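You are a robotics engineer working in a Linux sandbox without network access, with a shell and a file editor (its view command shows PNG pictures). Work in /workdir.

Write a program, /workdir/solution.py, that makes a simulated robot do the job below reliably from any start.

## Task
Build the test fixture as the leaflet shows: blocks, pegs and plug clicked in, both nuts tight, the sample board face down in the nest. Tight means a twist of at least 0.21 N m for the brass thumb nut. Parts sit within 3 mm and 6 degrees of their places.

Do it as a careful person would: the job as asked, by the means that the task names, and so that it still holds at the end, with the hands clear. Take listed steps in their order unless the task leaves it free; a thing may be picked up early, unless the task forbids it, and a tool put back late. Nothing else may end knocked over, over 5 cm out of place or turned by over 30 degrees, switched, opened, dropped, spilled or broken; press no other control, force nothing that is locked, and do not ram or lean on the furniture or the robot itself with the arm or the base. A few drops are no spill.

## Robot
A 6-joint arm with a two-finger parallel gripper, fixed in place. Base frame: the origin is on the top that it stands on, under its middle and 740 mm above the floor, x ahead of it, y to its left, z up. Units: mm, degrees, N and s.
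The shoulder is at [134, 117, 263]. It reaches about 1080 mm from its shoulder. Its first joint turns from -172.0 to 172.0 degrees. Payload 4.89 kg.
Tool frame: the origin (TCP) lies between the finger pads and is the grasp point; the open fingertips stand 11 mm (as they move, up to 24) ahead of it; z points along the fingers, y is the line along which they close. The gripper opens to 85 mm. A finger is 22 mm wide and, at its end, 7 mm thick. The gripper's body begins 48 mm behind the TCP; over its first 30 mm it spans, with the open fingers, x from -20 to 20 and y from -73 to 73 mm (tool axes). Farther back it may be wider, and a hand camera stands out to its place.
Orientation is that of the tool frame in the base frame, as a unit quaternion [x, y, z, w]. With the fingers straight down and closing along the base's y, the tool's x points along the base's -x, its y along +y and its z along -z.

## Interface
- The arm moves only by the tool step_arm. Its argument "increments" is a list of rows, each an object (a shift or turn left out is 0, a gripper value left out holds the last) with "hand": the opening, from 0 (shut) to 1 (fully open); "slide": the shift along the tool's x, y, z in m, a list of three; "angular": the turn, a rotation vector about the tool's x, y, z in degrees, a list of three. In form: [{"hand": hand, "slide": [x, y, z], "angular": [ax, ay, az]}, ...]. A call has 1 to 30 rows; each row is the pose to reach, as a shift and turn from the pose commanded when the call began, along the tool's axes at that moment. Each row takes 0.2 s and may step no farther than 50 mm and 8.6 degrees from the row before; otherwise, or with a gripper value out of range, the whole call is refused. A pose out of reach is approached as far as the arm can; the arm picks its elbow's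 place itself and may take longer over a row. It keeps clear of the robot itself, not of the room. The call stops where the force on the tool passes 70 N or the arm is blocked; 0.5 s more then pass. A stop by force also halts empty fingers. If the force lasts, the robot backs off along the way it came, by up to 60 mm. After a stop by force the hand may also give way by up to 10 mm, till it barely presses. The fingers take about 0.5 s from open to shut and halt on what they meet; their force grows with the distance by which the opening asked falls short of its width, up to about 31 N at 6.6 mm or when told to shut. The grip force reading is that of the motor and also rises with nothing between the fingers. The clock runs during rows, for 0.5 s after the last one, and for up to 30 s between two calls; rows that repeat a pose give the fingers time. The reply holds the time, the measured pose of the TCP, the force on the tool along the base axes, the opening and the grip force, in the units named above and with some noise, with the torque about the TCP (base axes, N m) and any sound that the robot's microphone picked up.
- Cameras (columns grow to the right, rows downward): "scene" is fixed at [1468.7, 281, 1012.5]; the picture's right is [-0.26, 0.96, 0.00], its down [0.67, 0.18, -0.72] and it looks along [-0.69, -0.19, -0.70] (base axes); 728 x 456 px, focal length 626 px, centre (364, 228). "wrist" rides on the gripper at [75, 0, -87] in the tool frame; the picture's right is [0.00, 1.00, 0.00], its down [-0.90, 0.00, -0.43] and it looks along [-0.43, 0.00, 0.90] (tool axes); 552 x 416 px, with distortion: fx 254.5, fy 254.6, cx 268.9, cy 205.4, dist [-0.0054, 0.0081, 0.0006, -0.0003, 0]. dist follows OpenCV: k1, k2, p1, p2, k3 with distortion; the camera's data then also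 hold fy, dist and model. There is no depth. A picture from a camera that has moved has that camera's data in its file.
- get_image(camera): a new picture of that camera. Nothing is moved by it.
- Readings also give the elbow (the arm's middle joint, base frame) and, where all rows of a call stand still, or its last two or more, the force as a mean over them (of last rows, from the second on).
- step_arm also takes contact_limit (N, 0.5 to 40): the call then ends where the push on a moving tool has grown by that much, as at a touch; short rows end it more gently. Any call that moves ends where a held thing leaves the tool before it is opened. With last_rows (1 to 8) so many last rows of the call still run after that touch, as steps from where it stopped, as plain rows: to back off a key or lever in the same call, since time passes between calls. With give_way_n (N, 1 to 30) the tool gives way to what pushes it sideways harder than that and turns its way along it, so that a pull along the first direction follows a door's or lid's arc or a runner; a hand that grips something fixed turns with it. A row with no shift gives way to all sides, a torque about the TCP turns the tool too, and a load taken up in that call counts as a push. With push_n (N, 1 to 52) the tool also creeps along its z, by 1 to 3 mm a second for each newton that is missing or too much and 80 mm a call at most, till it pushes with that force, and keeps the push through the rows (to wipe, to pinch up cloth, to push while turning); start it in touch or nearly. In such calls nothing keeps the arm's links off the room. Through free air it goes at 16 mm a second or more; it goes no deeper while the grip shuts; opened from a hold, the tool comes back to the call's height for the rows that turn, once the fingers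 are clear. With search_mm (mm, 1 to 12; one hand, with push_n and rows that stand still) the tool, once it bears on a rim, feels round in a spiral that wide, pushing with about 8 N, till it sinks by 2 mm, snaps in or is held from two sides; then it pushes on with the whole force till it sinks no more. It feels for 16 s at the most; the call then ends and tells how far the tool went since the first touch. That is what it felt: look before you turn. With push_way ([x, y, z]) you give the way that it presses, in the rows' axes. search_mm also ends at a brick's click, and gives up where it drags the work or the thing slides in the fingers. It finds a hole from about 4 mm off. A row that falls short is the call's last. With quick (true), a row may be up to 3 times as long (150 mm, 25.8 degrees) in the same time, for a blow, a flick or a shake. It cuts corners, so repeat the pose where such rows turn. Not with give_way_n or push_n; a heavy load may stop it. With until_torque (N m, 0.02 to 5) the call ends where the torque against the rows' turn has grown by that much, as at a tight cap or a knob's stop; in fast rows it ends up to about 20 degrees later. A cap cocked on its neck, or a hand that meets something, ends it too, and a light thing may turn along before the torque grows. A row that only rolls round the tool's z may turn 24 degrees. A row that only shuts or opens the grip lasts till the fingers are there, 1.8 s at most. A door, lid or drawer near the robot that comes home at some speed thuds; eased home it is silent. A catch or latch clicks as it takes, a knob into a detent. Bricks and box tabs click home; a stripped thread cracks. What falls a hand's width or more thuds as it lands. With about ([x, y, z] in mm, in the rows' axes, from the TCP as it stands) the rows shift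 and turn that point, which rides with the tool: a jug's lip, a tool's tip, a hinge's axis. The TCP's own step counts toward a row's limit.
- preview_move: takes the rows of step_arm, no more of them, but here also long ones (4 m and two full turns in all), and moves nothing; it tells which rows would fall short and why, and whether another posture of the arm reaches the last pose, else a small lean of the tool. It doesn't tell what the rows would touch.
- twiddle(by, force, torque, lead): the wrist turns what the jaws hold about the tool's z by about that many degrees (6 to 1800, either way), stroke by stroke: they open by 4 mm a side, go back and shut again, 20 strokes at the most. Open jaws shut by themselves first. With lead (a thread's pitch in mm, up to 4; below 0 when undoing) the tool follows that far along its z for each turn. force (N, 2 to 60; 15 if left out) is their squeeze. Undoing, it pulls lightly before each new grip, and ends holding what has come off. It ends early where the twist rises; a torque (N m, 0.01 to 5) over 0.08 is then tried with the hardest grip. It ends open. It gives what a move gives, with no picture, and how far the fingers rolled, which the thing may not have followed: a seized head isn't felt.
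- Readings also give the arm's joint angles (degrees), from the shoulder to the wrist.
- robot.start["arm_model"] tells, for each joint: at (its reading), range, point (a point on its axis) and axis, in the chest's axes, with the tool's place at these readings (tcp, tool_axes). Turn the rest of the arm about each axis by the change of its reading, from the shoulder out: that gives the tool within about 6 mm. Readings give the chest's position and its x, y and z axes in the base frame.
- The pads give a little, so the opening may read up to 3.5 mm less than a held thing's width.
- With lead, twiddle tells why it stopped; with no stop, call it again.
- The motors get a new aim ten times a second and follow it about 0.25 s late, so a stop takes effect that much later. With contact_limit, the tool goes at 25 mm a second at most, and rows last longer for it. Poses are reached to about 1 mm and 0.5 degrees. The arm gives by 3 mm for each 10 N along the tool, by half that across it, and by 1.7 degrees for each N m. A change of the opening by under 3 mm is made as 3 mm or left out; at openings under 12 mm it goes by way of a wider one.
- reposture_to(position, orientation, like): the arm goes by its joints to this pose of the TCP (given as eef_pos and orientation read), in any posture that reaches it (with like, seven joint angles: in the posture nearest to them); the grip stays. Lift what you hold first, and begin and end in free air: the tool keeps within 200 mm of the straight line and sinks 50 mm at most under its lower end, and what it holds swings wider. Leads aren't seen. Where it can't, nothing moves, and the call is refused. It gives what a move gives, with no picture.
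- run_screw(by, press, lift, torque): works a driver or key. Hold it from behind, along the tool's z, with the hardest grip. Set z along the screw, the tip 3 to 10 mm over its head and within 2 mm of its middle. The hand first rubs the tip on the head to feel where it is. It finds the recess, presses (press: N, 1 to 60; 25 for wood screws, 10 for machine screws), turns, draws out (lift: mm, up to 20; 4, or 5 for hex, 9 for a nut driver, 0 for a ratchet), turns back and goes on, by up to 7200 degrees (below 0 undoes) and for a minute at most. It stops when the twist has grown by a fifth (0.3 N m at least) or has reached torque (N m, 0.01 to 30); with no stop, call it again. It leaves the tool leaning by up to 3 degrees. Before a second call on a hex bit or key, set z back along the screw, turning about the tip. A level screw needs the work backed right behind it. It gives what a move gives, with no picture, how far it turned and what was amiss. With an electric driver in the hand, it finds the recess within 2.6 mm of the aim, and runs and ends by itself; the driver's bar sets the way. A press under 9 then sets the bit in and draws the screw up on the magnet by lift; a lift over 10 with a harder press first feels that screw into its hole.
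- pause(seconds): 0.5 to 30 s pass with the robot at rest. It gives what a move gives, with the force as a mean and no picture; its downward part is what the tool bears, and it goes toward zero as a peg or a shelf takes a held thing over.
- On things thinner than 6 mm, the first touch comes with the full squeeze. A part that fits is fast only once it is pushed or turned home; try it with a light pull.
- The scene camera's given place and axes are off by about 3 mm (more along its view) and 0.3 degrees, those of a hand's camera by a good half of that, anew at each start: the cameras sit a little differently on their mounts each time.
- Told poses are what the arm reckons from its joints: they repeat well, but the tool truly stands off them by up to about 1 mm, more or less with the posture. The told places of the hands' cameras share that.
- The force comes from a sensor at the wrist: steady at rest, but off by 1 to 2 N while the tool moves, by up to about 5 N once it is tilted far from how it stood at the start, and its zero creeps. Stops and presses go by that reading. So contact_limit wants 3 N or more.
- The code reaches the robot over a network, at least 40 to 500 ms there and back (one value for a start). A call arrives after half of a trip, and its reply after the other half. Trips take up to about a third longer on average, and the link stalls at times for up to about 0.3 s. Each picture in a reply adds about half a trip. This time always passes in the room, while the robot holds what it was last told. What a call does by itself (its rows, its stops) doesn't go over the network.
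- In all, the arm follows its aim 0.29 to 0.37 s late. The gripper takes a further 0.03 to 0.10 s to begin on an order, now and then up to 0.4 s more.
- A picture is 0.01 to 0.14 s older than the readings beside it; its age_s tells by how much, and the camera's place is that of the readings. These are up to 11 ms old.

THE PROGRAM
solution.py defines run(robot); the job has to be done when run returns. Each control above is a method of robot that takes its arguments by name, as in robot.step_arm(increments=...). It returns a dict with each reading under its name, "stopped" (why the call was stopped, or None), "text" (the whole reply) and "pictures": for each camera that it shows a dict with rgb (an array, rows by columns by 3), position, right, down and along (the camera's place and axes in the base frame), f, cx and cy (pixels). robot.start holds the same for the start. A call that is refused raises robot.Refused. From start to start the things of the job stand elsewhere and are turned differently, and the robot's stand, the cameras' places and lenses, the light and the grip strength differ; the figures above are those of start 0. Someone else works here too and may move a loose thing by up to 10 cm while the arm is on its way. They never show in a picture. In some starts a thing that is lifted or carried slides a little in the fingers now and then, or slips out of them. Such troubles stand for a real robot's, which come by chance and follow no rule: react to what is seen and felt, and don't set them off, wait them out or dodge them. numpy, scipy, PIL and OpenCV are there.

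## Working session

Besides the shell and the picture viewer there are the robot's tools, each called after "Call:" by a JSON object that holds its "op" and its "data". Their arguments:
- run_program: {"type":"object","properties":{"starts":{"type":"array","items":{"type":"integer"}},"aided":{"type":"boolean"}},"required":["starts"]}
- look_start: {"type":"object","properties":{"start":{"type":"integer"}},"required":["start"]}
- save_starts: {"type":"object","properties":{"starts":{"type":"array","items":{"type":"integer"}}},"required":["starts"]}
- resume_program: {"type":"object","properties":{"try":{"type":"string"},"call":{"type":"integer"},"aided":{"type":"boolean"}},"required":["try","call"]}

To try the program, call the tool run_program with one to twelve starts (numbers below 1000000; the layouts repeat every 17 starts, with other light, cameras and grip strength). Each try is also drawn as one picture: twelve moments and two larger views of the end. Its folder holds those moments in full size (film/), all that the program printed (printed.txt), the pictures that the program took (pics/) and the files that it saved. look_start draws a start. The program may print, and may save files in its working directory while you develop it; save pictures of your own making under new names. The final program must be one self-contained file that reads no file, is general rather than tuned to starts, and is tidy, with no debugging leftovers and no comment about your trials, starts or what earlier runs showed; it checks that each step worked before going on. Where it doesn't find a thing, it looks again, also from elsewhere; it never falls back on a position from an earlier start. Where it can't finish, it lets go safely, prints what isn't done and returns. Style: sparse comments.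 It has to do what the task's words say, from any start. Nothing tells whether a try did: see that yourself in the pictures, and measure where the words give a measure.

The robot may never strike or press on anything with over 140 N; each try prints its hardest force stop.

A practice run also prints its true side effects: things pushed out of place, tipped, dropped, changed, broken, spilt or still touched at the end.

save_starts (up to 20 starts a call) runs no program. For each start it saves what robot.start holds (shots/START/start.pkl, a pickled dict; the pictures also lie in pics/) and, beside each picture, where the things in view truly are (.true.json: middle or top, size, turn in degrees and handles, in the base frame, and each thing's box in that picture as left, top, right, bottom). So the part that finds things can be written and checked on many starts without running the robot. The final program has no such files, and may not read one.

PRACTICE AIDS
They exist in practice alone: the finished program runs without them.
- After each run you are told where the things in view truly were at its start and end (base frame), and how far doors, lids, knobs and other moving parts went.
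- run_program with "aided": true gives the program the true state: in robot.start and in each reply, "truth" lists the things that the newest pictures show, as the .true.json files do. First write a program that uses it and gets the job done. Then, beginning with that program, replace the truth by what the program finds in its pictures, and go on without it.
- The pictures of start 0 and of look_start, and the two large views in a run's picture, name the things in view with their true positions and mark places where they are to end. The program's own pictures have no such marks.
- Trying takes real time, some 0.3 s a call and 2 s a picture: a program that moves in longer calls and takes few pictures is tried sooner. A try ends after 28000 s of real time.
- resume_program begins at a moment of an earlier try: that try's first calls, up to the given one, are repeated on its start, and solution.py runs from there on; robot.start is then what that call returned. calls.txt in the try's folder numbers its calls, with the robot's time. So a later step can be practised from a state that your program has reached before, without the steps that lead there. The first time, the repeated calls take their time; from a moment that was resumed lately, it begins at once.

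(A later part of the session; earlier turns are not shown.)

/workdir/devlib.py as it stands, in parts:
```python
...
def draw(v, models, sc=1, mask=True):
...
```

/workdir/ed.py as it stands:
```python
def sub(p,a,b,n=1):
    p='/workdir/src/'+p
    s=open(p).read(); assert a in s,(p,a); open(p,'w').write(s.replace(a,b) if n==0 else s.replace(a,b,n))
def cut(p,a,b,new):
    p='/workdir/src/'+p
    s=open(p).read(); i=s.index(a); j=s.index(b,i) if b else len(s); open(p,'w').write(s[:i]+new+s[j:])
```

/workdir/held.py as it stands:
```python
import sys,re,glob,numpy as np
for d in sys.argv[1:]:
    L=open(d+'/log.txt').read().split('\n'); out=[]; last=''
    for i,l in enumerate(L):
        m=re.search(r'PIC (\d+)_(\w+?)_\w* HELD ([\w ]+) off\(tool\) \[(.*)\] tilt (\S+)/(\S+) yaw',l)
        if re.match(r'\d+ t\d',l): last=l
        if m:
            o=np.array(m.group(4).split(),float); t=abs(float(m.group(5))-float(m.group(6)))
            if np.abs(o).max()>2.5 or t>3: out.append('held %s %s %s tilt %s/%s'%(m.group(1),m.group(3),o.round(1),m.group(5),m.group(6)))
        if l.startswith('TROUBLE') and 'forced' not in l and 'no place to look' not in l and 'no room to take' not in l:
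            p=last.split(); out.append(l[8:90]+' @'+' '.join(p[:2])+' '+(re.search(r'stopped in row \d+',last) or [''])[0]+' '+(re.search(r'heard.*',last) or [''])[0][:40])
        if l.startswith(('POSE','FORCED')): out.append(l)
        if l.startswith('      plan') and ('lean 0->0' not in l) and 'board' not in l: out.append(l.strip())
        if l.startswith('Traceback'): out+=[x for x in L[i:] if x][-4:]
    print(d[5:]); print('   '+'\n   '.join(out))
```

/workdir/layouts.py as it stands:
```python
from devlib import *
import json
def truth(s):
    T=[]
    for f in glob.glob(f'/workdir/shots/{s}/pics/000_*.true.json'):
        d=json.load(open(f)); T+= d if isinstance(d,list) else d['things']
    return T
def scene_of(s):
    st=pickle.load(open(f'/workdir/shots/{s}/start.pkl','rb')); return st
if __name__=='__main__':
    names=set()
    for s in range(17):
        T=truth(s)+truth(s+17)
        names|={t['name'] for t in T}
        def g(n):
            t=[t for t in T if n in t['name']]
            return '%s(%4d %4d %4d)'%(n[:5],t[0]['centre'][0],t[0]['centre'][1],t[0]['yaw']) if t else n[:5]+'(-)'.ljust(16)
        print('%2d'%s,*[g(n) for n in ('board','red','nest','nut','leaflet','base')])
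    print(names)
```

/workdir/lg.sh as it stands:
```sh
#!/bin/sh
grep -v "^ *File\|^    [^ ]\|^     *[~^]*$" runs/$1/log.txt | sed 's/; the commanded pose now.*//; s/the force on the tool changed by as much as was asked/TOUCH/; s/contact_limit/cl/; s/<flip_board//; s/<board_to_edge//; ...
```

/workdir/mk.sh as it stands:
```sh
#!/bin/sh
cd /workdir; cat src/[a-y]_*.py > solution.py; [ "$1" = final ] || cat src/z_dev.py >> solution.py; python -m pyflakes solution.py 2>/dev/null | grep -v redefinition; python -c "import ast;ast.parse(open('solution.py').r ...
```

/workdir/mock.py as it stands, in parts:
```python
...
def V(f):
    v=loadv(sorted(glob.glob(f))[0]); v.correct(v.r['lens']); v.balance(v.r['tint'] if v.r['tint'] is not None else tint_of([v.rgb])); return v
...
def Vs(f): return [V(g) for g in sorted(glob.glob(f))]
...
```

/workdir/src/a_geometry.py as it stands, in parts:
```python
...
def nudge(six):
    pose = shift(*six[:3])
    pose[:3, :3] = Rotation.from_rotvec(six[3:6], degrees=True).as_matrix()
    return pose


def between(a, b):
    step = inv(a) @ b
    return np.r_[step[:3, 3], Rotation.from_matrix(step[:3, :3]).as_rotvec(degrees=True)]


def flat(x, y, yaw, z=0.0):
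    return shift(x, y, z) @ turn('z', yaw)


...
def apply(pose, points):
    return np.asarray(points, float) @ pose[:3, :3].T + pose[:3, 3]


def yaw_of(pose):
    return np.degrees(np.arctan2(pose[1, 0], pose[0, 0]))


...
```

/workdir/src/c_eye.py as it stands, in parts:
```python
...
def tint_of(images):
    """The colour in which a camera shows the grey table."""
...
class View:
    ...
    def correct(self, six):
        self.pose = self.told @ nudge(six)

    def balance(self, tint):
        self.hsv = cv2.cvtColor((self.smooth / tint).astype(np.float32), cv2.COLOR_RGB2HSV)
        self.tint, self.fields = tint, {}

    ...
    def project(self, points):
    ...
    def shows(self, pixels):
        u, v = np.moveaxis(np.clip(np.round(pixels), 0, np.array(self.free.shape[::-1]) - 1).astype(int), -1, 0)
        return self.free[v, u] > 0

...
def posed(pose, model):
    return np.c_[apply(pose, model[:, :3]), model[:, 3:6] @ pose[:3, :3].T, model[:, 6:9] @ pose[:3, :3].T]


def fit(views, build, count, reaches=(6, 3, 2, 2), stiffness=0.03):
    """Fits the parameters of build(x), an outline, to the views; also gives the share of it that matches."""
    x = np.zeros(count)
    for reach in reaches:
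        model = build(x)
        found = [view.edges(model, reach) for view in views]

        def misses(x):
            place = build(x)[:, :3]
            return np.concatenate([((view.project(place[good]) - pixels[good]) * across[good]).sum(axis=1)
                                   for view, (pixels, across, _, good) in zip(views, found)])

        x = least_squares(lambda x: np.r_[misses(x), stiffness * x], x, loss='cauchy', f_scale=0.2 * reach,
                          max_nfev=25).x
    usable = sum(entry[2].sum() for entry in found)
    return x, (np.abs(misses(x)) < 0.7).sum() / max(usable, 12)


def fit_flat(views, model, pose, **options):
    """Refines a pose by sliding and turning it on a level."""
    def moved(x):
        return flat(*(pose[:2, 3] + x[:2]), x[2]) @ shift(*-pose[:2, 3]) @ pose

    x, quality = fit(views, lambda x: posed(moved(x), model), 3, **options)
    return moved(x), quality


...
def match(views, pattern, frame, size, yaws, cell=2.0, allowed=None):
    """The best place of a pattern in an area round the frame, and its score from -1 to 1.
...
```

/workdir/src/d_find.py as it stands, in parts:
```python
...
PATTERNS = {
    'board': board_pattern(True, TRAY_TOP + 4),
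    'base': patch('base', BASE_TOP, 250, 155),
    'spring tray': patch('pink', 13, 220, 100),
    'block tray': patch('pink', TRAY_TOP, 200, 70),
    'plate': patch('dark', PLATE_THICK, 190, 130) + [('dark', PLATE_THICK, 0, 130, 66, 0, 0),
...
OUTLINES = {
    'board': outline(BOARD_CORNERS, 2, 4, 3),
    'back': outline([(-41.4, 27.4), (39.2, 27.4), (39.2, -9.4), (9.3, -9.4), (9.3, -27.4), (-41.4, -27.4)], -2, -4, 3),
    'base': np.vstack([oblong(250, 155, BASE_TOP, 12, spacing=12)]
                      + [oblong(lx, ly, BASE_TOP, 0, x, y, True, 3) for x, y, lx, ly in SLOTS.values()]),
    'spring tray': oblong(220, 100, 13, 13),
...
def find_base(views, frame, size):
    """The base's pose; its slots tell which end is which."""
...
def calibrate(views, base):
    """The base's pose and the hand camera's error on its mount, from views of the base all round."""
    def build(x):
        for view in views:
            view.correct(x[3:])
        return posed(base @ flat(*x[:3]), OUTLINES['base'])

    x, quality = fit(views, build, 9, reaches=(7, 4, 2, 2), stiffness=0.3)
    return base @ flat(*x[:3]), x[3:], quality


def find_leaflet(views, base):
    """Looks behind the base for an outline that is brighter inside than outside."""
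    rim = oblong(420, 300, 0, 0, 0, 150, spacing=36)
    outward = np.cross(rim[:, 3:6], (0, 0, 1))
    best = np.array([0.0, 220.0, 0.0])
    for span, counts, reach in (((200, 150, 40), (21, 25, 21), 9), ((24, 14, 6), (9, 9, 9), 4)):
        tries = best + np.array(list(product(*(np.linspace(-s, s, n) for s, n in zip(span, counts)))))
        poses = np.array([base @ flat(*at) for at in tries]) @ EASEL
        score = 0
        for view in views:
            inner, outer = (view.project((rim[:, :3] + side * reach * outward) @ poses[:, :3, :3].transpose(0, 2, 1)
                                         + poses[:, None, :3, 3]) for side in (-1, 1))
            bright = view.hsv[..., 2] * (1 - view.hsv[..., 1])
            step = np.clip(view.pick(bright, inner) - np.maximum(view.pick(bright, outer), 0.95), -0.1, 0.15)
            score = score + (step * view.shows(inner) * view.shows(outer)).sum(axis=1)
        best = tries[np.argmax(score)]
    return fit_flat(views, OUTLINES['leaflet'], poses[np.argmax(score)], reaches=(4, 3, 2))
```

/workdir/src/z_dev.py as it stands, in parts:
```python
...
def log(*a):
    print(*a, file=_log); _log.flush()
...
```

```bash
cd /workdir && python held.py runs/032_* | cut -c1-170; ./lg.sh 032_start107 140 | grep -v "^[0-9]* t[0-9]" | head -50
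```

```text
032_start100
   FORCED nothing: turned 2308 twist 0.21
   FORCED nothing: turned 2300 twist 0.23
032_start101
   FORCED nothing: turned 2182 twist 0.41
   FORCED nothing: turned 2184 twist 0.39
032_start102
   held 016 blue [ 0.6 -0.4  2.8] tilt 0/0
   Lost ('it left the fingers',) fetch<thread_on @174 t417 stopped in row 7 
   POSE plate 3 q2.33 [644. 338.  16.] tilt 0 err [0.4 0.8 0. ] true tilt 0 40s
   FORCED nothing: turned 2302 twist 0.09
   FORCED nothing: turned 2304 twist 0.28
032_start103
   Lost ('it left the fingers',) travel<carry<lower<thread_on @104 t266 stopped in row 5 
   POSE spring 3 q2.28 [ 427. -302.   20.] tilt 90 err [-0.1 -0.2  0.5] true tilt 90 13s
   POSE spring 3 q2.77 [ 360. -283.   11.] tilt 0 err [ 0.1 -0.   0. ] true tilt 0 7s
   POSE spring 3 q2.17 [ 427. -302.   20.] tilt 90 err [ 0.1 -0.3  0.5] true tilt 90 13s
   plan spring 1 203 w15 cost -1.0 lean 30->60 goal tilt 0  2.3s
   held 035 spring 1 [ 1.  -0.4  0.4] tilt 180/0
   Trouble ('no free way',) travel<look<look_round<locate @157 t459  
   POSE spring 3 q2.68 [ 460. -643.   11.] tilt 0 err [  0.2   0.5 -29. ] true tilt 180 9s
   held 040 spring 1 [ 0.2 -0.9 -0.5] tilt 180/0
   FORCED nothing: turned 2179 twist 0.48
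   Lost ('it left the fingers',) travel<carry<screw_on @289 t763 stopped in row 7 
   POSE nut 3 q2.92 [ 255. -222.    8.] tilt 0 err [ 0.8 -0.4 -0.5] true tilt 0 20s
   Lost ('it left the fingers',) travel<turn_wrist_over<travel<carry @314 t858 stopped in row 15 heard: thud, thud; stopped in row 15: th
   POSE nut 3 q0.69 [ 426. -480.   48.] tilt 126 err [ 55.7  80.3 -25.1] true tilt 0 18s
   POSE nut 3 q-0.11 [ 385. -430.   -8.] tilt 95 err [ 15.1 129.8 -80.8] true tilt 0 15s
   POSE nut 3 q0.01 [ 389. -429.   -4.] tilt 101 err [ 18.7 130.6 -77.4] true tilt 0 14s
   POSE nut 3 q-0.09 [ 403. -403.   11.] tilt 110 err [ 32.7 157.5 -62.1] true tilt 0 16s
   POSE nut 3 q1.93 [ 313. -496.   48.] tilt 90 err [-56.6  64.5 -25.2] true tilt 0 13s
   POSE nut 3 q1.55 [ 314. -491.   43.] tilt 61 err [-56.4  68.7 -30.1] true tilt 0 14s
   POSE nut 3 q1.61 [ 314. -495.   44.] tilt 99 err [-56.2  64.7 -29.4] true tilt 0 17s
   POSE nut 3 q1.78 [ 313. -496.   42.] tilt 95 err [-57.1  64.5 -31.1] true tilt 0 17s
   Trouble ('the nut 2 could not be fitted',)  @385 t1236  
032_start104
   FORCED nothing: turned 2306 twist 0.18
   FORCED nothing: turned 2302 twist 0.26
   Lost ('it left the fingers',) travel<carry<click_in @375 t845 stopped in row 11 heard: thud; stopped in row 11: the held
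   POSE peg 3 q1.97 [623. 141.  12.] tilt 0 err [ 0.6 -0.4  0. ] true tilt 0 10s
032_start105
   FORCED nothing: turned 2305 twist 0.14
   FORCED nothing: turned 2306 twist 0.17
032_start106
   FORCED nothing: turned 2219 twist 0.46
   Lost ('it left the fingers',) fetch<screw_on @251 t572 stopped in row 9 
   POSE nut 3 q2.36 [878. 264.  20.] tilt 180 err [ 0.5  0.4 -0.5] true tilt 180 25s
   plan nut 2 139 w28 cost -0.3 lean 60->30 goal tilt 90  2.1s
   POSE nut 3 q2.24 [645. 239.  14.] tilt 90 err [ 0.6  0.6 -0.2] true tilt 90 14s
   plan nut 2 46 w28 cost -3.0 lean 60->30 goal tilt 0  0.2s
   POSE nut 3 q3.22 [646. 242.   8.] tilt 0 err [ 0.5  0.1 -0.5] true tilt 0 33s
   FORCED nothing: turned 2178 twist 0.42
032_start107
   Trouble ('the base could not be measured',) measure_base @45 t129  
032_start108
   FORCED nothing: turned 2242 twist 0.42
   FORCED nothing: turned 2303 twist 0.32
032_start109
   FORCED nothing: turned 2242 twist 0.50
   Lost ('the nut 2 was not gripped',) take<fetch<screw_on @245 t633  
   POSE nut 3 q3.00 [803. 270.  20.] tilt 0 err [ 0.2 -1.1 -0.5] true tilt 0 24s
   FORCED nothing: turned 2186 twist 0.38
032_start110
   Lost ('it left the fingers',) fetch<click_in @48 t132 stopped in row 9 
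   POSE red 3 q2.59 [ 368. -779.   23.] tilt 0 err [ 0.5 -0.4  0. ] true tilt 0 39s
   Lost ('it left the fingers',) travel<carry<click_in @86 t240 stopped in row 20 
   POSE blue 3 q2.26 [ 330. -523.   51.] tilt 0 err [-0.1 -0.7  0. ] true tilt 0 57s
   Trouble ('the blue did not click in',) click_in @124 t396  
   POSE blue 3 q2.36 [ 261. -673.   17.] tilt 0 err [ 0.5 -0.7  0. ] true tilt 0 27s
   FORCED nothing: turned 2213 twist 0.40
   FORCED nothing: turned 2302 twist 0.25
032_start111
   held 013 red [-0.2  0.7  4.3] tilt 0/0
   FORCED nothing: turned 2302 twist 0.19
   FORCED nothing: turned 2302 twist 0.36
   plan peg 1 196 w14 cost 16.0 lean 16->16 goal tilt 0  32.8s
   held 044 peg 3 [-0.9  0.3  2.8] tilt 0/0
      match first_look [470.  80.] 45 0.92
      fit fit_flat<first_look [-2.12 -0.54  0.17] 0.98
      fit fit_flat<find_leaflet<first_look [1.02 1.94 0.53] 0.92
2 PIC 001_look_ 
      fit fit_flat<first_look [-6.3   2.11 -0.12] 0.98
      fit fit_flat<find_leaflet<first_look [0.73 1.98 0.54] 0.87
      match find_things<first_look [730.92 156.05] 45 0.38
      fit fit_flat<find_things<first_look [ 6.56 -3.54 -2.08] 1.00
      match find_things<first_look [650.11 376.6 ] 75 0.90
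      fit fit_flat<find_things<first_look [-0.14  1.07 -2.45] 0.96
12 PIC 002_clear_leaflet_ 
      fit fit_flat<find_leaflet<see_leaflet<clear_leaflet [0.14 1.63 0.73] 1.00
14 PIC 003_look_ 
      match find_base<measure_base [461.58  81.57] 45 0.91
      fit fit_flat<find_base<measure_base [-0.01 -0.07  0.07] 0.95
      fit fit_flat<find_base<measure_base [ 0.93 -0.98  0.11] 0.35
17 PIC 004_look_ 
19 PIC 005_look_ 
21 PIC 006_look_ 
23 PIC 007_look_ 
      fit calibrate<measure_base [-0.47 -5.53  0.34 -0.99 -9.37 -0.73 -1.68  0.15 -0.35] 0.58
26 PIC 008_look_ 
      match find_base<measure_base [463.01  79.37] 45 0.91
      fit fit_flat<find_base<measure_base [ 0.39 -0.06  0.01] 0.94
      fit fit_flat<find_base<measure_base [ 1.43 -1.31 -0.22] 0.38
29 PIC 009_look_ 
31 PIC 010_look_ 
33 PIC 011_look_ 
35 PIC 012_look_ 
      fit calibrate<measure_base [-0.15 -3.19  0.96 -1.03 -3.65 -0.26 -0.27  0.32 -1.27] 0.64
38 PIC 013_look_ 
      match find_base<measure_base [459.05  83.16] 46 0.93
      fit fit_flat<find_base<measure_base [-0.56  0.04  0.11] 0.97
      fit fit_flat<find_base<measure_base [-0.35 -0.23  0.04] 0.40
40 PIC 014_look_ 
42 PIC 015_look_ 
44 PIC 016_look_ 
46 PIC 017_look_ 
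      fit calibrate<measure_base [ 0.14 -1.22 -1.35 -0.37 -3.08 -0.86 -0.17 -0.05  0.  ] 0.62
TROUBLE Trouble ('the base could not be measured',) measure_base
47 PIC 018_return_leaflet_ 
      fit fit_flat<find_leaflet<see_leaflet<return_leaflet<l [2.29 1.06 0.63] 1.00
58 PIC 019_return_leaflet_ 
      fit fit_flat<find_leaflet<see_leaflet<return_leaflet<l [ 3.47 -0.45 -0.32] 0.99
```

```bash
cd /workdir && cat mock.py | head -60; grep -h "fit calibrate" runs/02[5-9]_*/log.txt runs/03*/log.txt | sed 's/.*measure_base//' | sort -t']' -k2 | head -14
```

```text
from layouts import *
BASES=pickle.load(open('/workdir/bases.pkl','rb'))
def layout(s):
    T=truth(s)+truth(s+17); at={}
    def g(n): return [t for t in T if n in t['name']]
    def P(t,dy=0,z=0): return flat(t['centre'][0],t['centre'][1],t['yaw']+dy,z)
    right=s in (1,8,11)
    at['base']=flat(320,-462,90) if right else flat(465,83,45)
    at['board']=P(g('board')[0],90,16)
    at['plate']=P(g('nest')[0])
    r,y=g('red')[0],g('yellow')[0]; d=np.subtract(y['centre'],r['centre'])
    at['block tray']=flat(*r['centre'][:2],np.degrees(np.arctan2(d[1],d[0])))
    nuts=np.unique([t['centre'][:2] for t in g('nut')],axis=0); pegs=np.unique([t['centre'][:2] for t in g('peg')],axis=0); sp=np.unique([t['centre'][:2] for t in g('spring')],axis=0)
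    yaw=g('nut')[0]['yaw']; m=nuts.mean(0); 
    best=None
    for a in (yaw,yaw+180):
        p=flat(*m,a)@shift(-82.5)
        e=np.abs(apply(inv(p),np.c_[sp,np.zeros(len(sp))])[:,1]-25).mean()+abs(apply(inv(p),np.c_[sp,np.zeros(len(sp))])[:,0].mean()+25)/10
        if best is None or e<best[0]: best=(e,p)
    at['spring tray']=best[1]
    return at
class Fake:
    class Refused(Exception): pass
    def __init__(self,pose): self.pose=pose; self.o=85; self.start=self.reply(); self.rows=0
    def reply(self,text='',stopped=None):
        return dict(eef_pos=list(self.pose[:3,3]),orientation=list(Rotation.from_matrix(self.pose[:3,:3]).as_quat()),opening=self.o,wrist_force=[0,0,0],torque=[0,0,0],text=text,stopped=stopped)
def job_for(s,at=None):
    j=Job(Fake(shift(450,0,340)@DOWN)); at=at or layout(s)
    j.at['base']=at['base']
    for n in ('board','plate','block tray','spring tray'): j.move_to(n,at[n])
    return j
def job_from(f):
    r=pickle.load(open(sorted(glob.glob(f))[0],'rb')); j=Job(Fake(r['tool'])); j.at.clear(); j.at.update(r['at']); j.in_tray=r['in_tray']; j.lens_error,j.tint=r['lens'],r['tint']; j.arm.opening=r['opening']
    if r['held']: j.hold(r['held'],r['in_hand'])
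    return j
def why(j,goal,o):
    A=j.arm; start=A.aim; cl=lambda p:j.room.clearance(p,o,A.load)
    print('ends',cl([start]),cl([goal]),inverse(start).round(),inverse(goal).round())
    for lift in (0,50,90,140,200,280):
        level=min(start[2,3],goal[2,3])+lift
        first,last=(raised(e,max(0,level-e[2,3])) for e in (start,goal))
        q0,q1=inverse(first),inverse(last); ac=A.sweep(q0,q1,0)
        print(lift,'minz %.0f/%.0f'%(min(p[2,3] for p in ac),level),cl(ac),cl(straight(start,first,25,8)),cl(straight(last,goal,25,8)),q0.round(),q1.round())
def V(f):
    v=loadv(sorted(glob.glob(f))[0]); v.correct(v.r['lens']); v.balance(v.r['tint'] if v.r['tint'] is not None else tint_of([v.rgb])); return v
_outline=outline
def outline_n(c,z,w,n=8):
    rows=[]
    for a,b in zip(np.array(c,float),np.roll(c,-1,axis=0)):
        L=norm(b-a)
        for t in np.linspace(.12,.88,n): rows.append([*(a+t*(b-a)),z,*((b-a)/L),0,0,0,-w])
    return np.array(rows)
def Vs(f): return [V(g) for g in sorted(glob.glob(f))]
def crop(v,models,P,half=70,sc=3):
    u=(v.project(np.array(P)[None])[0]*sc).astype(int); im=draw(v,models,sc,False); h=half*sc
    im=cv2.copyMakeBorder(im,h,h,h,h,cv2.BORDER_CONSTANT); u=np.clip(u,0,(552*sc,416*sc)); return im[u[1]:u[1]+2*h,u[0]:u[0]+2*h]
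 [-0.47 -5.53  0.34 -0.99 -9.37 -0.73 -1.68  0.15 -0.35] 0.58
 [ 0.14 -1.22 -1.35 -0.37 -3.08 -0.86 -0.17 -0.05  0.  ] 0.62
 [-0.15 -3.19  0.96 -1.03 -3.65 -0.26 -0.27  0.32 -1.27] 0.64
 [ 0.05  1.   -0.04  0.31  0.37 -1.42 -0.11 -0.01 -0.08] 0.92
 [ 0.69  0.34 -0.25  1.29  1.4   0.36  0.26 -0.18  0.14] 0.93
 [ 0.55 -2.04 -0.21 -0.36  1.67  0.67 -0.02  0.07  0.12] 0.94
 [-0.    0.49 -0.05  0.53  0.23 -1.38 -0.11 -0.02 -0.06] 0.94
 [-0.38  0.59  0.05  0.52  0.14 -1.56 -0.15 -0.04 -0.04] 0.94
 [ 0.14 -0.02  0.13  0.93  2.31  0.85  0.37 -0.1  -0.13] 0.95
 [ 0.24 -0.5  -0.25  0.83  1.1  -0.68  0.11 -0.14  0.15] 0.95
 [ 0.63  1.49  0.29  0.72  0.5  -3.38  0.24  0.03 -0.33] 0.95
 [ 0.77 -1.96 -0.04  0.3   2.5   3.93  0.2  -0.02  0.07] 0.95
 [ 2.15 -0.49  0.21 -0.39  1.37 -1.2   0.13  0.31 -0.17] 0.95
 [ 2.76  0.45  0.21  1.03 -0.8  -0.62 -0.02  0.22 -0.1 ] 0.95
```

```bash
cd /workdir && export OMP_NUM_THREADS=1 OPENBLAS_NUM_THREADS=1 && cat > t25.py <<'E'
from mock import *
vs=Vs('runs/032_start107/00[134567]_look*.pkl')
base=flat(465,83,45)
for v in vs:
    v.correct(np.zeros(6))
    p,q=fit_flat([v],OUTLINES['base'],base,reaches=(14,10,6,3,2)); print(v.pose[:3,3].round(),p[:2,3].round(1),'%.1f %.2f'%(yaw_of(p),q))
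ims=[draw(v,[posed(base,OUTLINES['base'])],1,False) for v in vs]
cv2.imwrite('v/a.png',np.vstack([np.hstack(ims[:3]),np.hstack(ims[3:])]))
E
python t25.py
```

```text
[597. 403. 431.] [461.6  81.6] 45.1 0.98
[386. 157. 431.] [461.6  81.5] 45.1 0.95
[495.  49. 260.] [469.  84.] 45.2 0.83
[430.  49. 260.] [466.7  79.2] 45.0 0.86
[494. 114. 260.] [464.4  86.6] 44.9 0.92
[ 320. -158.  431.] [469.   83.9] 45.0 0.91
```

View /workdir/v/a.png

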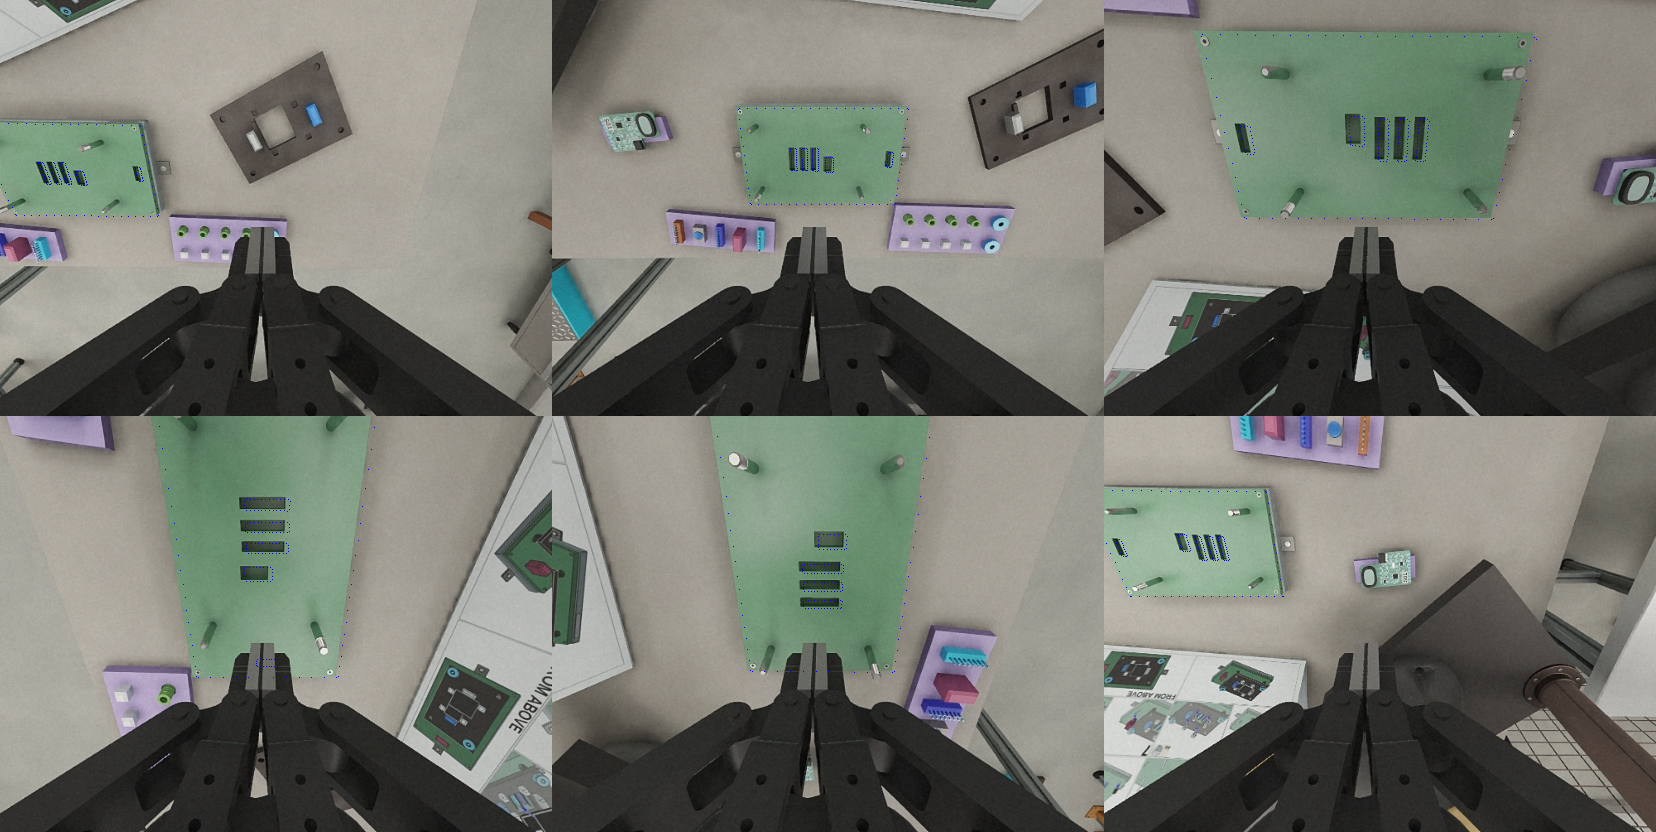

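```bash
cd /workdir && export OMP_NUM_THREADS=1 OPENBLAS_NUM_THREADS=1 && python - <<'E'
from ed import *
cut('d_find.py',"    x, quality = fit(views, build, 9","def find_leaflet",'''    def misses(x):
        place = build(x)[:, :3]
        return np.concatenate([0.3 * x] + [(view.project(place) - pixels)[view.shows(pixels)].ravel()
                                           for view, pixels in zip(views, seen)])

    seen = []
    for view in views:
        rough = match([view], PATTERNS['base'], base, (50, 50), (0,))[0]
        seen.append(view.project(apply(fit_flat([view], OUTLINES['base'], rough)[0], OUTLINES['base'][:, :3])))
    start = least_squares(misses, np.zeros(9), loss='soft_l1').x
    x, quality = fit(views, build, start, reaches=(4, 3, 2, 2), stiffness=0.3)
    return base @ flat(*x[:3]), x[3:], quality


''')
sub('c_eye.py','''def fit(views, build, count, reaches=(6, 3, 2, 2), stiffness=0.03):
    """Fits the parameters of build(x), an outline, to the views; also gives the share of it that matches."""
    x = np.zeros(count)
''','''def fit(views, build, x, reaches=(6, 3, 2, 2), stiffness=0.03):
    """Fits the parameters of build(x), an outline, to the views; also gives the share of it that matches."""
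''')
sub('c_eye.py',"posed(moved(x), model), 3, **options)","posed(moved(x), model), np.zeros(3), **options)")
E
grep -n "fit(" src/[a-g]_*.py; ./mk.sh; head -20 devlib.py; cat > t26.py <<'E'
from mock import *
import sys,time,re
from multiprocessing import Pool
def one(d):
    s=int(d.split('start')[1]); L=open(d+'/log.txt').read().split('fit calibrate')[0]
    names=re.findall(r'PIC (\d+_look_)',L); vs=[V(d+'/'+n+'.pkl') for n in names]
    tint=tint_of([v.rgb for v in (vs[0],vs[1],vs[-1])]); rng=np.random.default_rng(s); out=[]
    true=flat(320,-462,90) if s%17 in (1,8,11) else flat(465,83,45)
    told=[v.told for v in vs]
    for k in range(4):
        e=rng.normal(size=6)*(3,3,3,.3,.3,.3)*(k>0)
        for v,t in zip(vs,told): v.told=t@nudge(e); v.correct(np.zeros(6)); v.balance(tint)
        t0=time.time(); b,sc=find_base(vs[1:2],true,(120,120)); b,lens,q=calibrate(vs,b)
        out.append('%s q%.2f'%(between(true,b)[[0,1,5]].round(1),q))
    return d[5:]+' %d '%len(vs)+' | '.join(out)+' %.0fs'%(time.time()-t0)
np.set_printoptions(suppress=True)
with Pool(8) as p:
    for l in p.imap(one,sorted(glob.glob('runs/032_*')+glob.glob('runs/029_*'))): print(l)
E
nproc; python t26.py
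```

```text
src/c_eye.py:196:def fit(views, build, x, reaches=(6, 3, 2, 2), stiffness=0.03):
src/c_eye.py:218:    x, quality = fit(views, lambda x: posed(moved(x), model), np.zeros(3), **options)
src/d_find.py:87:    x, quality = fit(views, build, start, reaches=(4, 3, 2, 2), stiffness=0.3)
import pickle, glob, sys, time, os
for f in sorted(os.path.basename(g)[:-3] for g in glob.glob('/workdir/src/[a-y]_*.py')):
    if os.path.exists(f'/workdir/src/{f}.py'): exec(open(f'/workdir/src/{f}.py').read())
np.set_printoptions(suppress=True, precision=2, linewidth=170)
def loadv(f):
    r = pickle.load(open(f,'rb')); cam = list(r['pictures'])[0]
    v = View(r['pictures'][cam], r['tool'] if cam=='wrist' else None, r['opening']); v.truth = r.get('truth', []); v.r = r
    return v
def save(name, ims, cols=1):
    h = max(i.shape[0] for i in ims); w = max(i.shape[1] for i in ims)
    S = np.zeros(((len(ims) + cols - 1) // cols * h, cols * w, 3), np.uint8)
    for k, im in enumerate(ims): S[k // cols * h:k // cols * h + im.shape[0], k % cols * w:k % cols * w + im.shape[1]] = im
    cv2.imwrite(name, S[..., ::-1])
def draw(v, models, sc=1, mask=True):
    im = v.rgb.copy()
    if mask: im[v.free == 0, 2] = 120
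    im = cv2.resize(im, None, fx=sc, fy=sc, interpolation=cv2.INTER_CUBIC)
    for m in models:
        for u in (v.project(m[:, :3]) + .5) * sc - .5:
            if abs(u).max() < 9000: cv2.circle(im, tuple(np.round(u).astype(int)), 1 if sc > 1 else 0, (255, 0, 0), -1)
1
029_start10 6 [0.5 0.5 0.1] q0.95 | [0.5 0.5 0.1] q0.95 | [4.8 0.7 0.2] q0.58 | [0.5 0.5 0.1] q0.95 5s
029_start11 6 [-0.9 -0.3  0.1] q0.95 | [-0.9 -0.3  0.1] q0.95 | [-0.9 -0.3  0.1] q0.95 | [-0.9 -0.3  0.1] q0.95 5s
029_start12 6 [ 0.2 -0.5  0.1] q0.93 | [ 0.2 -0.5  0.1] q0.93 | [ 0.2 -0.5  0.1] q0.93 | [ 0.2 -0.5  0.1] q0.93 5s
029_start13 6 [ 0.2  0.3 -0. ] q0.97 | [ 0.2  0.3 -0. ] q0.97 | [ 0.2  0.3 -0. ] q0.97 | [ 0.2  0.3 -0. ] q0.97 6s
029_start14 6 [ 0.3  0.3 -0. ] q0.96 | [0.3 0.3 0. ] q0.96 | [ 0.3  0.3 -0. ] q0.96 | [ 0.3  0.3 -0. ] q0.96 6s
029_start15 6 [-0.6 -0.1 -0. ] q0.96 | [-0.6 -0.1 -0. ] q0.96 | [-0.6 -0.1 -0. ] q0.96 | [-0.6 -0.1 -0. ] q0.96 6s
029_start16 6 [-0.5 -0.7  0.2] q0.97 | [-0.5 -0.7  0.2] q0.97 | [-0.5 -0.7  0.2] q0.97 | [-0.5 -0.7  0.2] q0.97 6s
032_start100 6 [-0.7  0.9  0. ] q0.96 | [-0.7  0.9  0. ] q0.96 | [-0.7  0.9  0. ] q0.96 | [-0.7  0.9  0. ] q0.96 5s
032_start101 6 [-0.4  0.4  0.1] q0.97 | [-0.4  0.4  0.1] q0.97 | [-0.4  0.4  0.1] q0.97 | [-0.4  0.4  0.1] q0.97 6s
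032_start102 6 [0.1 0.2 0.1] q0.96 | [0.1 0.2 0.1] q0.96 | [0.1 0.2 0.1] q0.96 | [0.1 0.2 0.1] q0.97 6s
032_start103 6 [-0.2 -0.6  0. ] q0.96 | [-0.2 -0.6  0. ] q0.96 | [-0.2 -0.6  0. ] q0.96 | [-0.2 -0.6  0. ] q0.96 4s
032_start104 6 [-0.1 -0.3 -0. ] q0.95 | [-0.1 -0.3 -0. ] q0.95 | [-0.1 -0.3 -0. ] q0.95 | [-0.1 -0.3 -0. ] q0.95 4s
032_start105 6 [-0.2  0.4  0. ] q0.96 | [-0.2  0.4  0. ] q0.96 | [-0.2  0.4  0. ] q0.96 | [-0.2  0.4  0. ] q0.96 5s
032_start106 6 [ 0.7 -0.3  0.2] q0.96 | [ 0.7 -0.3  0.2] q0.96 | [ 0.7 -0.3  0.2] q0.96 | [ 0.6 -0.3 -0.1] q0.63 5s
032_start107 6 [ 0.2 -0.4  0.2] q0.95 | [ 0.2 -0.4  0.2] q0.95 | [ 0.4 -0.4 -0.2] q0.64 | [ 0.2 -0.4  0.2] q0.95 6s
032_start108 6 [-0.4  0.3  0. ] q0.97 | [-0.4  0.3  0. ] q0.97 | [-0.4  0.3  0. ] q0.97 | [-0.4  0.3  0. ] q0.97 5s
032_start109 6 [ 0.1 -0.2 -0.2] q0.94 | [ 0.1 -0.2 -0.2] q0.94 | [ 0.1 -0.2 -0.2] q0.94 | [ 0.1 -0.2 -0.2] q0.93 1s
032_start110 6 [-0.8 -0.3  0.1] q0.96 | [-0.8 -0.3  0.1] q0.96 | [-0.8 -0.3  0.1] q0.96 | [-0.8 -0.3  0.1] q0.96 2s
032_start111 6 [-0.2 -1.1  0.1] q0.97 | [-0.2 -1.1  0.1] q0.97 | [-0.2 -1.1  0.1] q0.97 | [-0.2 -1.1  0.1] q0.98 1s
```

```bash
cd /workdir && export OMP_NUM_THREADS=1 OPENBLAS_NUM_THREADS=1 && python - <<'E'
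from ed import *
cut('d_find.py',"    def misses(x):\n        place = build(x)[:, :3]\n        return np.concatenate([0.3","def find_leaflet",'''    def pixels_in(view):
        rough = match([view], PATTERNS['base'], base, (50, 50), (0,))[0]
        x = fit([view], lambda x: posed(rough @ flat(*x), OUTLINES['base']), np.zeros(4), reaches=(8, 6, 3, 2))[0]
        return view.project(apply(rough @ flat(*x), OUTLINES['base'][:, :3]))

    def misses(x):
        place = build(x)[:, :3]
        return np.concatenate([0.3 * x] + [(view.project(place) - pixels)[view.shows(pixels)].ravel()
                                           for view, pixels in zip(views, seen)])

    x = np.zeros(9)
    for _ in range(2):
        seen = [pixels_in(view) for view in views]
        x = least_squares(misses, x, loss='soft_l1').x
    x, quality = fit(views, build, x, reaches=(4, 3, 2, 2), stiffness=0.3)
    return base @ flat(*x[:3]), x[3:], quality


''')
E
./mk.sh; sed -i 's/Pool(8)/Pool(1)/; s/range(4)/range(5)/' t26.py; python t26.py | cut -c1-190
```

```text
029_start10 6 [0.5 0.5 0.1] q0.95 | [0.5 0.5 0.1] q0.95 | [0.5 0.5 0.1] q0.95 | [0.5 0.5 0.1] q0.95 | [0.5 0.5 0.1] q0.95 1s
029_start11 6 [-0.9 -0.3  0.1] q0.95 | [-0.9 -0.3  0.1] q0.95 | [-0.9 -0.3  0.1] q0.94 | [-0.9 -0.3  0.1] q0.95 | [-0.9 -0.3  0.1] q0.95 1s
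029_start12 6 [ 0.2 -0.5  0.1] q0.93 | [ 0.2 -0.5  0.1] q0.93 | [ 0.2 -0.5  0.1] q0.93 | [ 0.2 -0.5  0.1] q0.93 | [ 0.2 -0.5  0.1] q0.93 1s
029_start13 6 [ 0.2  0.3 -0. ] q0.97 | [ 0.2  0.3 -0. ] q0.97 | [ 0.2  0.3 -0. ] q0.97 | [ 0.2  0.3 -0. ] q0.97 | [ 0.2  0.3 -0. ] q0.97 1s
029_start14 6 [ 0.3  0.3 -0. ] q0.96 | [0.3 0.3 0. ] q0.96 | [ 0.3  0.3 -0. ] q0.96 | [ 0.3  0.3 -0. ] q0.96 | [ 0.3  0.3 -0. ] q0.96 1s
029_start15 6 [-0.6 -0.1 -0. ] q0.96 | [-0.6 -0.1 -0. ] q0.96 | [-0.6 -0.1 -0. ] q0.96 | [-0.6 -0.1 -0. ] q0.96 | [-0.6 -0.1 -0. ] q0.96 1s
029_start16 6 [-0.5 -0.7  0.2] q0.97 | [-0.5 -0.7  0.2] q0.97 | [-0.5 -0.7  0.2] q0.97 | [-0.5 -0.7  0.2] q0.97 | [-0.5 -0.7  0.2] q0.97 1s
032_start100 6 [-0.7  0.9  0. ] q0.96 | [-0.7  0.9  0. ] q0.96 | [-0.7  0.9  0. ] q0.96 | [-0.7  0.9  0. ] q0.96 | [-0.7  0.9  0. ] q0.96 1s
032_start101 6 [-0.4  0.4  0.1] q0.97 | [-0.4  0.4  0.1] q0.97 | [-0.4  0.4  0.1] q0.96 | [-0.4  0.4  0.1] q0.97 | [-0.4  0.4  0.1] q0.97 1s
032_start102 6 [0.1 0.2 0.1] q0.97 | [0.1 0.2 0.1] q0.96 | [0.1 0.2 0.1] q0.97 | [0.1 0.2 0.1] q0.96 | [0.1 0.2 0.1] q0.96 1s
032_start103 6 [-0.2 -0.6  0. ] q0.96 | [-0.2 -0.6  0. ] q0.96 | [-0.2 -0.6  0. ] q0.96 | [-0.2 -0.6  0. ] q0.96 | [-0.2 -0.6  0. ] q0.96 1s
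032_start104 6 [-0.1 -0.3 -0. ] q0.95 | [-0.1 -0.3 -0. ] q0.95 | [-0.1 -0.3 -0. ] q0.95 | [-0.1 -0.3 -0. ] q0.95 | [-0.1 -0.3 -0. ] q0.95 1s
032_start105 6 [-0.2  0.4  0. ] q0.96 | [-0.2  0.4  0. ] q0.96 | [-0.2  0.5  0. ] q0.96 | [-0.2  0.4  0. ] q0.96 | [-0.2  0.4  0. ] q0.96 1s
032_start106 6 [ 0.7 -0.3  0.2] q0.96 | [ 0.7 -0.3  0.2] q0.96 | [ 0.7 -0.3  0.2] q0.96 | [ 0.7 -0.3  0.2] q0.96 | [ 0.7 -0.3  0.2] q0.96 1s
032_start107 6 [ 0.2 -0.4  0.2] q0.95 | [ 0.2 -0.4  0.2] q0.95 | [ 0.2 -0.4  0.2] q0.95 | [ 0.2 -0.4  0.2] q0.95 | [ 0.2 -0.4  0.2] q0.94 1s
032_start108 6 [-0.4  0.3  0. ] q0.97 | [-0.4  0.3  0. ] q0.97 | [-0.4  0.3  0. ] q0.97 | [-0.4  0.3  0. ] q0.97 | [-0.4  0.3  0. ] q0.97 1s
032_start109 6 [ 0.1 -0.2 -0.2] q0.93 | [ 0.1 -0.2 -0.2] q0.94 | [ 0.1 -0.2 -0.1] q0.94 | [ 0.1 -0.2 -0.1] q0.94 | [ 0.1 -0.2 -0.2] q0.94 1s
032_start110 6 [-0.8 -0.3  0.1] q0.96 | [-0.8 -0.3  0.1] q0.96 | [-0.8 -0.3  0.1] q0.96 | [-0.8 -0.3  0.1] q0.96 | [-0.8 -0.3  0.1] q0.96 1s
032_start111 6 [-0.2 -1.1  0.1] q0.97 | [-0.2 -1.1  0.1] q0.97 | [-0.2 -1.1  0.1] q0.97 | [-0.2 -1.1  0.1] q0.97 | [-0.2 -1.1  0.1] q0.97 1s
```

```bash
cd /workdir && ./lg.sh 032_start103 175 | awk '/^28[3-9] /{f=1} f{print; n++} n>62{exit}' | grep -v "no place to look"
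```

```text
283 t752 travel<fetch<screw_on 16  [442.8,-164.3,109.3] F [-0.2,-0.2,0.0] tq [0.05,-0.02,0.0] o 40.5 g 0.1 
284 PIC 056_fetch_ 
      fit fit_flat<confirm<fetch<screw_on [-0.1  -0.01 -0.11] 1.00
      climb confirm<fetch<screw_on nut q2.79 [ 0.   0.1  0.   0.   0.  -2.8]
285 t754 take<fetch 2  [436.3,-162.9,73.1] F [-0.2,-0.1,0.4] tq [0.02,-0.05,0.0] o 37.2 g 0.1 
286 t756 settle<take<fetch 4 {'cl': 8} [436.3,-162.8,41.2] F [-0.6,-0.2,0.6] tq [0.05,-0.08,0.0] o 37.2 g 0.0 
287 t758 grasp<take<fetch<screw_on 3  [436.3,-162.7,41.2] F [-0.5,-0.1,0.4] tq [0.02,-0.07,0.01] o 28.1 g 38.8 
288 t761 fetch<screw_on 9  [435.8,-162.3,110.9] F [-0.3,-0.6,-0.4] tq [0.09,-0.05,0.0] o 28.1 g 38.8 
289 t763 travel<carry<screw_on 13  [372.5,-297.9,120.2] F [0.2,-0.5,-0.3] tq [0.09,0.04,-0.01] o 0.0 g 30.7 stopped in row 7: the held thing left the tool; the commanded pose 
TROUBLE Lost ('it left the fingers',) travel<carry<screw_on
290 t769 travel<look<look_round<locate 23  [387.0,-297.5,131.5] F [-0.3,-2.2,0.6] tq [0.3,-0.06,-0.15] o 0.0 g 30.4 
291 PIC 057_look_ 
292 t776 travel<look<look_round<locate 28  [366.7,-299.5,121.5] F [0.3,0.2,-0.4] tq [0.02,0.04,0.03] o 0.0 g 31.2 
293 t780 travel<look<look_round<locate 14  [365.5,-309.8,131.3] F [0.5,1.0,-0.5] tq [-0.07,0.04,0.02] o 0.0 g 31.0 
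294 PIC 058_look_ 
295 t786 travel<look<look_round<locate 23  [365.0,-285.1,131.1] F [0.2,-0.2,0.2] tq [0.03,0.02,-0.02] o 0.0 g 30.6 
296 PIC 059_look_ 
297 t792 travel<look<look_round<locate 22  [257.4,-221.1,103.1] F [-0.1,-1.8,0.7] tq [0.25,-0.07,-0.12] o 0.0 g 30.9 
298 PIC 060_look_ 
299 t799 travel<look<look_round<locate 28  [248.1,-212.7,94.3] F [0.1,0.1,-0.3] tq [0.04,0.01,0.04] o 0.0 g 29.9 
300 t803 travel<look<look_round<locate 15  [253.4,-222.6,103.3] F [0.1,0.9,-0.8] tq [-0.04,0.0,0.01] o 0.0 g 30.7 
301 PIC 061_look_ 
302 t810 travel<look<look_round<locate 28  [252.7,-219.3,101.4] F [0.1,0.2,-0.4] tq [0.04,0.01,0.04] o 0.0 g 30.4 
303 t815 travel<look<look_round<locate 21  [255.9,-222.9,103.4] F [-0.2,-0.6,0.1] tq [0.11,-0.02,-0.01] o 0.0 g 30.5 
304 PIC 062_look_ 
POSE nut 3 q2.92 [ 255. -222.    8.] tilt 0 err [ 0.8 -0.4 -0.5] true tilt 0 20s
      plan nut 2 12 w28 cost 0.0 lean 0->0 goal tilt 0 tucked 0.2s
305 t834 travel<turn_wrist_over<travel<fetch 23  [497.6,-187.0,484.9] F [3.6,3.9,-2.0] tq [0.31,-0.27,0.01] o 40.0 g 0.1 
306 reposture [-71.4,5.1,0.0,100.0,15.4,-23.7,85.1] 40.0 None
307 t843 travel<fetch<screw_on 28  [255.0,-220.4,98.3] F [0.0,-0.8,0.2] tq [0.13,-0.01,0.0] o 40.0 g 0.2 
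308 PIC 063_fetch_ 
      climb confirm<fetch<screw_on nut q3.09 [-0.8  0.2 -0.   0.   0.  -1.3]
309 t846 take<fetch 2  [255.0,-220.2,60.0] F [-0.3,-0.4,0.0] tq [0.07,-0.04,0.01] o 36.7 g 0.0 
310 t848 settle<take<fetch 4 {'cl': 8} [254.9,-220.1,28.4] F [0.4,-0.6,0.7] tq [0.1,0.05,-0.01] o 36.7 g 0.1 
311 t849 settle<take<fetch 2  [255.2,-222.2,27.2] F [0.2,-0.4,0.6] tq [0.07,0.02,-0.02] o 36.7 g 0.0 
312 t851 grasp<take<fetch<screw_on 3  [255.3,-222.3,27.2] F [0.4,-0.4,0.7] tq [0.06,0.06,-0.01] o 28.1 g 38.6 
313 t854 fetch<screw_on 9  [255.3,-222.5,97.4] F [0.3,-0.9,-0.7] tq [0.15,0.05,-0.02] o 28.1 g 39.0 
314 t858 travel<turn_wrist_over<travel<carry 28  [450.6,-413.3,259.5] F [1.4,1.7,-1.0] tq [-0.19,-0.02,-0.26] o 0.0 g 33.1 heard: thud,thud; stopped in row 15: the held thing 
TROUBLE Lost ('it left the fingers',) travel<turn_wrist_over<travel<carry
315 t862 travel<turn_wrist_over<travel<look<look_round 16  [531.8,-410.1,484.6] F [2.9,3.3,-1.4] tq [0.03,-0.27,-0.51] o 0.0 g 32.5 heard: thud,thud,thud
316 reposture [-75.6,4.9,0.0,100.1,15.0,23.9,49.8] 0.0 None
317 t870 travel<look<look_round<locate 25  [478.3,-420.5,126.5] F [-0.5,-1.4,0.5] tq [0.19,-0.09,-0.11] o 0.0 g 33.0 
318 PIC 064_look_ 
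319 t877 travel<look<look_round<locate 28  [458.3,-423.0,147.5] F [0.1,-0.4,0.4] tq [0.08,0.04,0.02] o 0.0 g 32.9 
320 t881 travel<look<look_round<locate 13  [456.3,-433.0,126.7] F [0.8,0.8,-0.3] tq [-0.02,0.09,0.05] o 0.0 g 32.9 
321 PIC 065_look_ 
322 t886 travel<look<look_round<locate 22  [456.7,-408.0,126.8] F [0.2,-0.6,0.1] tq [0.09,0.03,-0.01] o 0.0 g 32.7 
323 PIC 066_look_ 
324 t893 travel<look<look_round<locate 21  [402.1,-478.8,109.5] F [0.1,-1.6,0.6] tq [0.23,-0.02,-0.1] o 0.0 g 33.0 
325 PIC 067_look_ 
326 t900 travel<look<look_round<locate 28  [396.0,-473.1,130.4] F [0.3,0.0,-0.4] tq [0.06,0.05,0.03] o 0.0 g 32.6 
327 t904 travel<look<look_round<locate 13  [398.7,-480.5,109.6] F [0.7,0.7,-0.2] tq [-0.05,0.09,0.06] o 0.0 g 33.1 
328 PIC 068_look_ 
329 t910 travel<look<look_round<locate 22  [398.3,-476.2,109.3] F [0.4,-0.3,-0.3] tq [0.04,0.04,-0.02] o 0.0 g 33.1 
330 PIC 069_look_ 
POSE nut 3 q0.69 [ 426. -480.   48.] tilt 126 err [ 55.7  80.3 -25.1] true tilt 0 18s
331 t931 travel<look<look_round<locate 23  [401.6,-421.4,109.5] F [0.2,-2.7,0.4] tq [0.35,-0.01,-0.16] o 0.0 g 33.0 
332 PIC 070_look_ 
333 t939 travel<look<look_round<locate 28  [394.9,-416.2,131.2] F [-0.1,-0.1,-0.2] tq [0.07,-0.01,0.02] o 0.0 g 33.3 
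334 t942 travel<look<look_round<locate 13  [398.6,-423.0,109.9] F [0.7,1.0,-0.1] tq [-0.09,0.09,0.03] o 0.0 g 33.2 
335 PIC 071_look_ 
```

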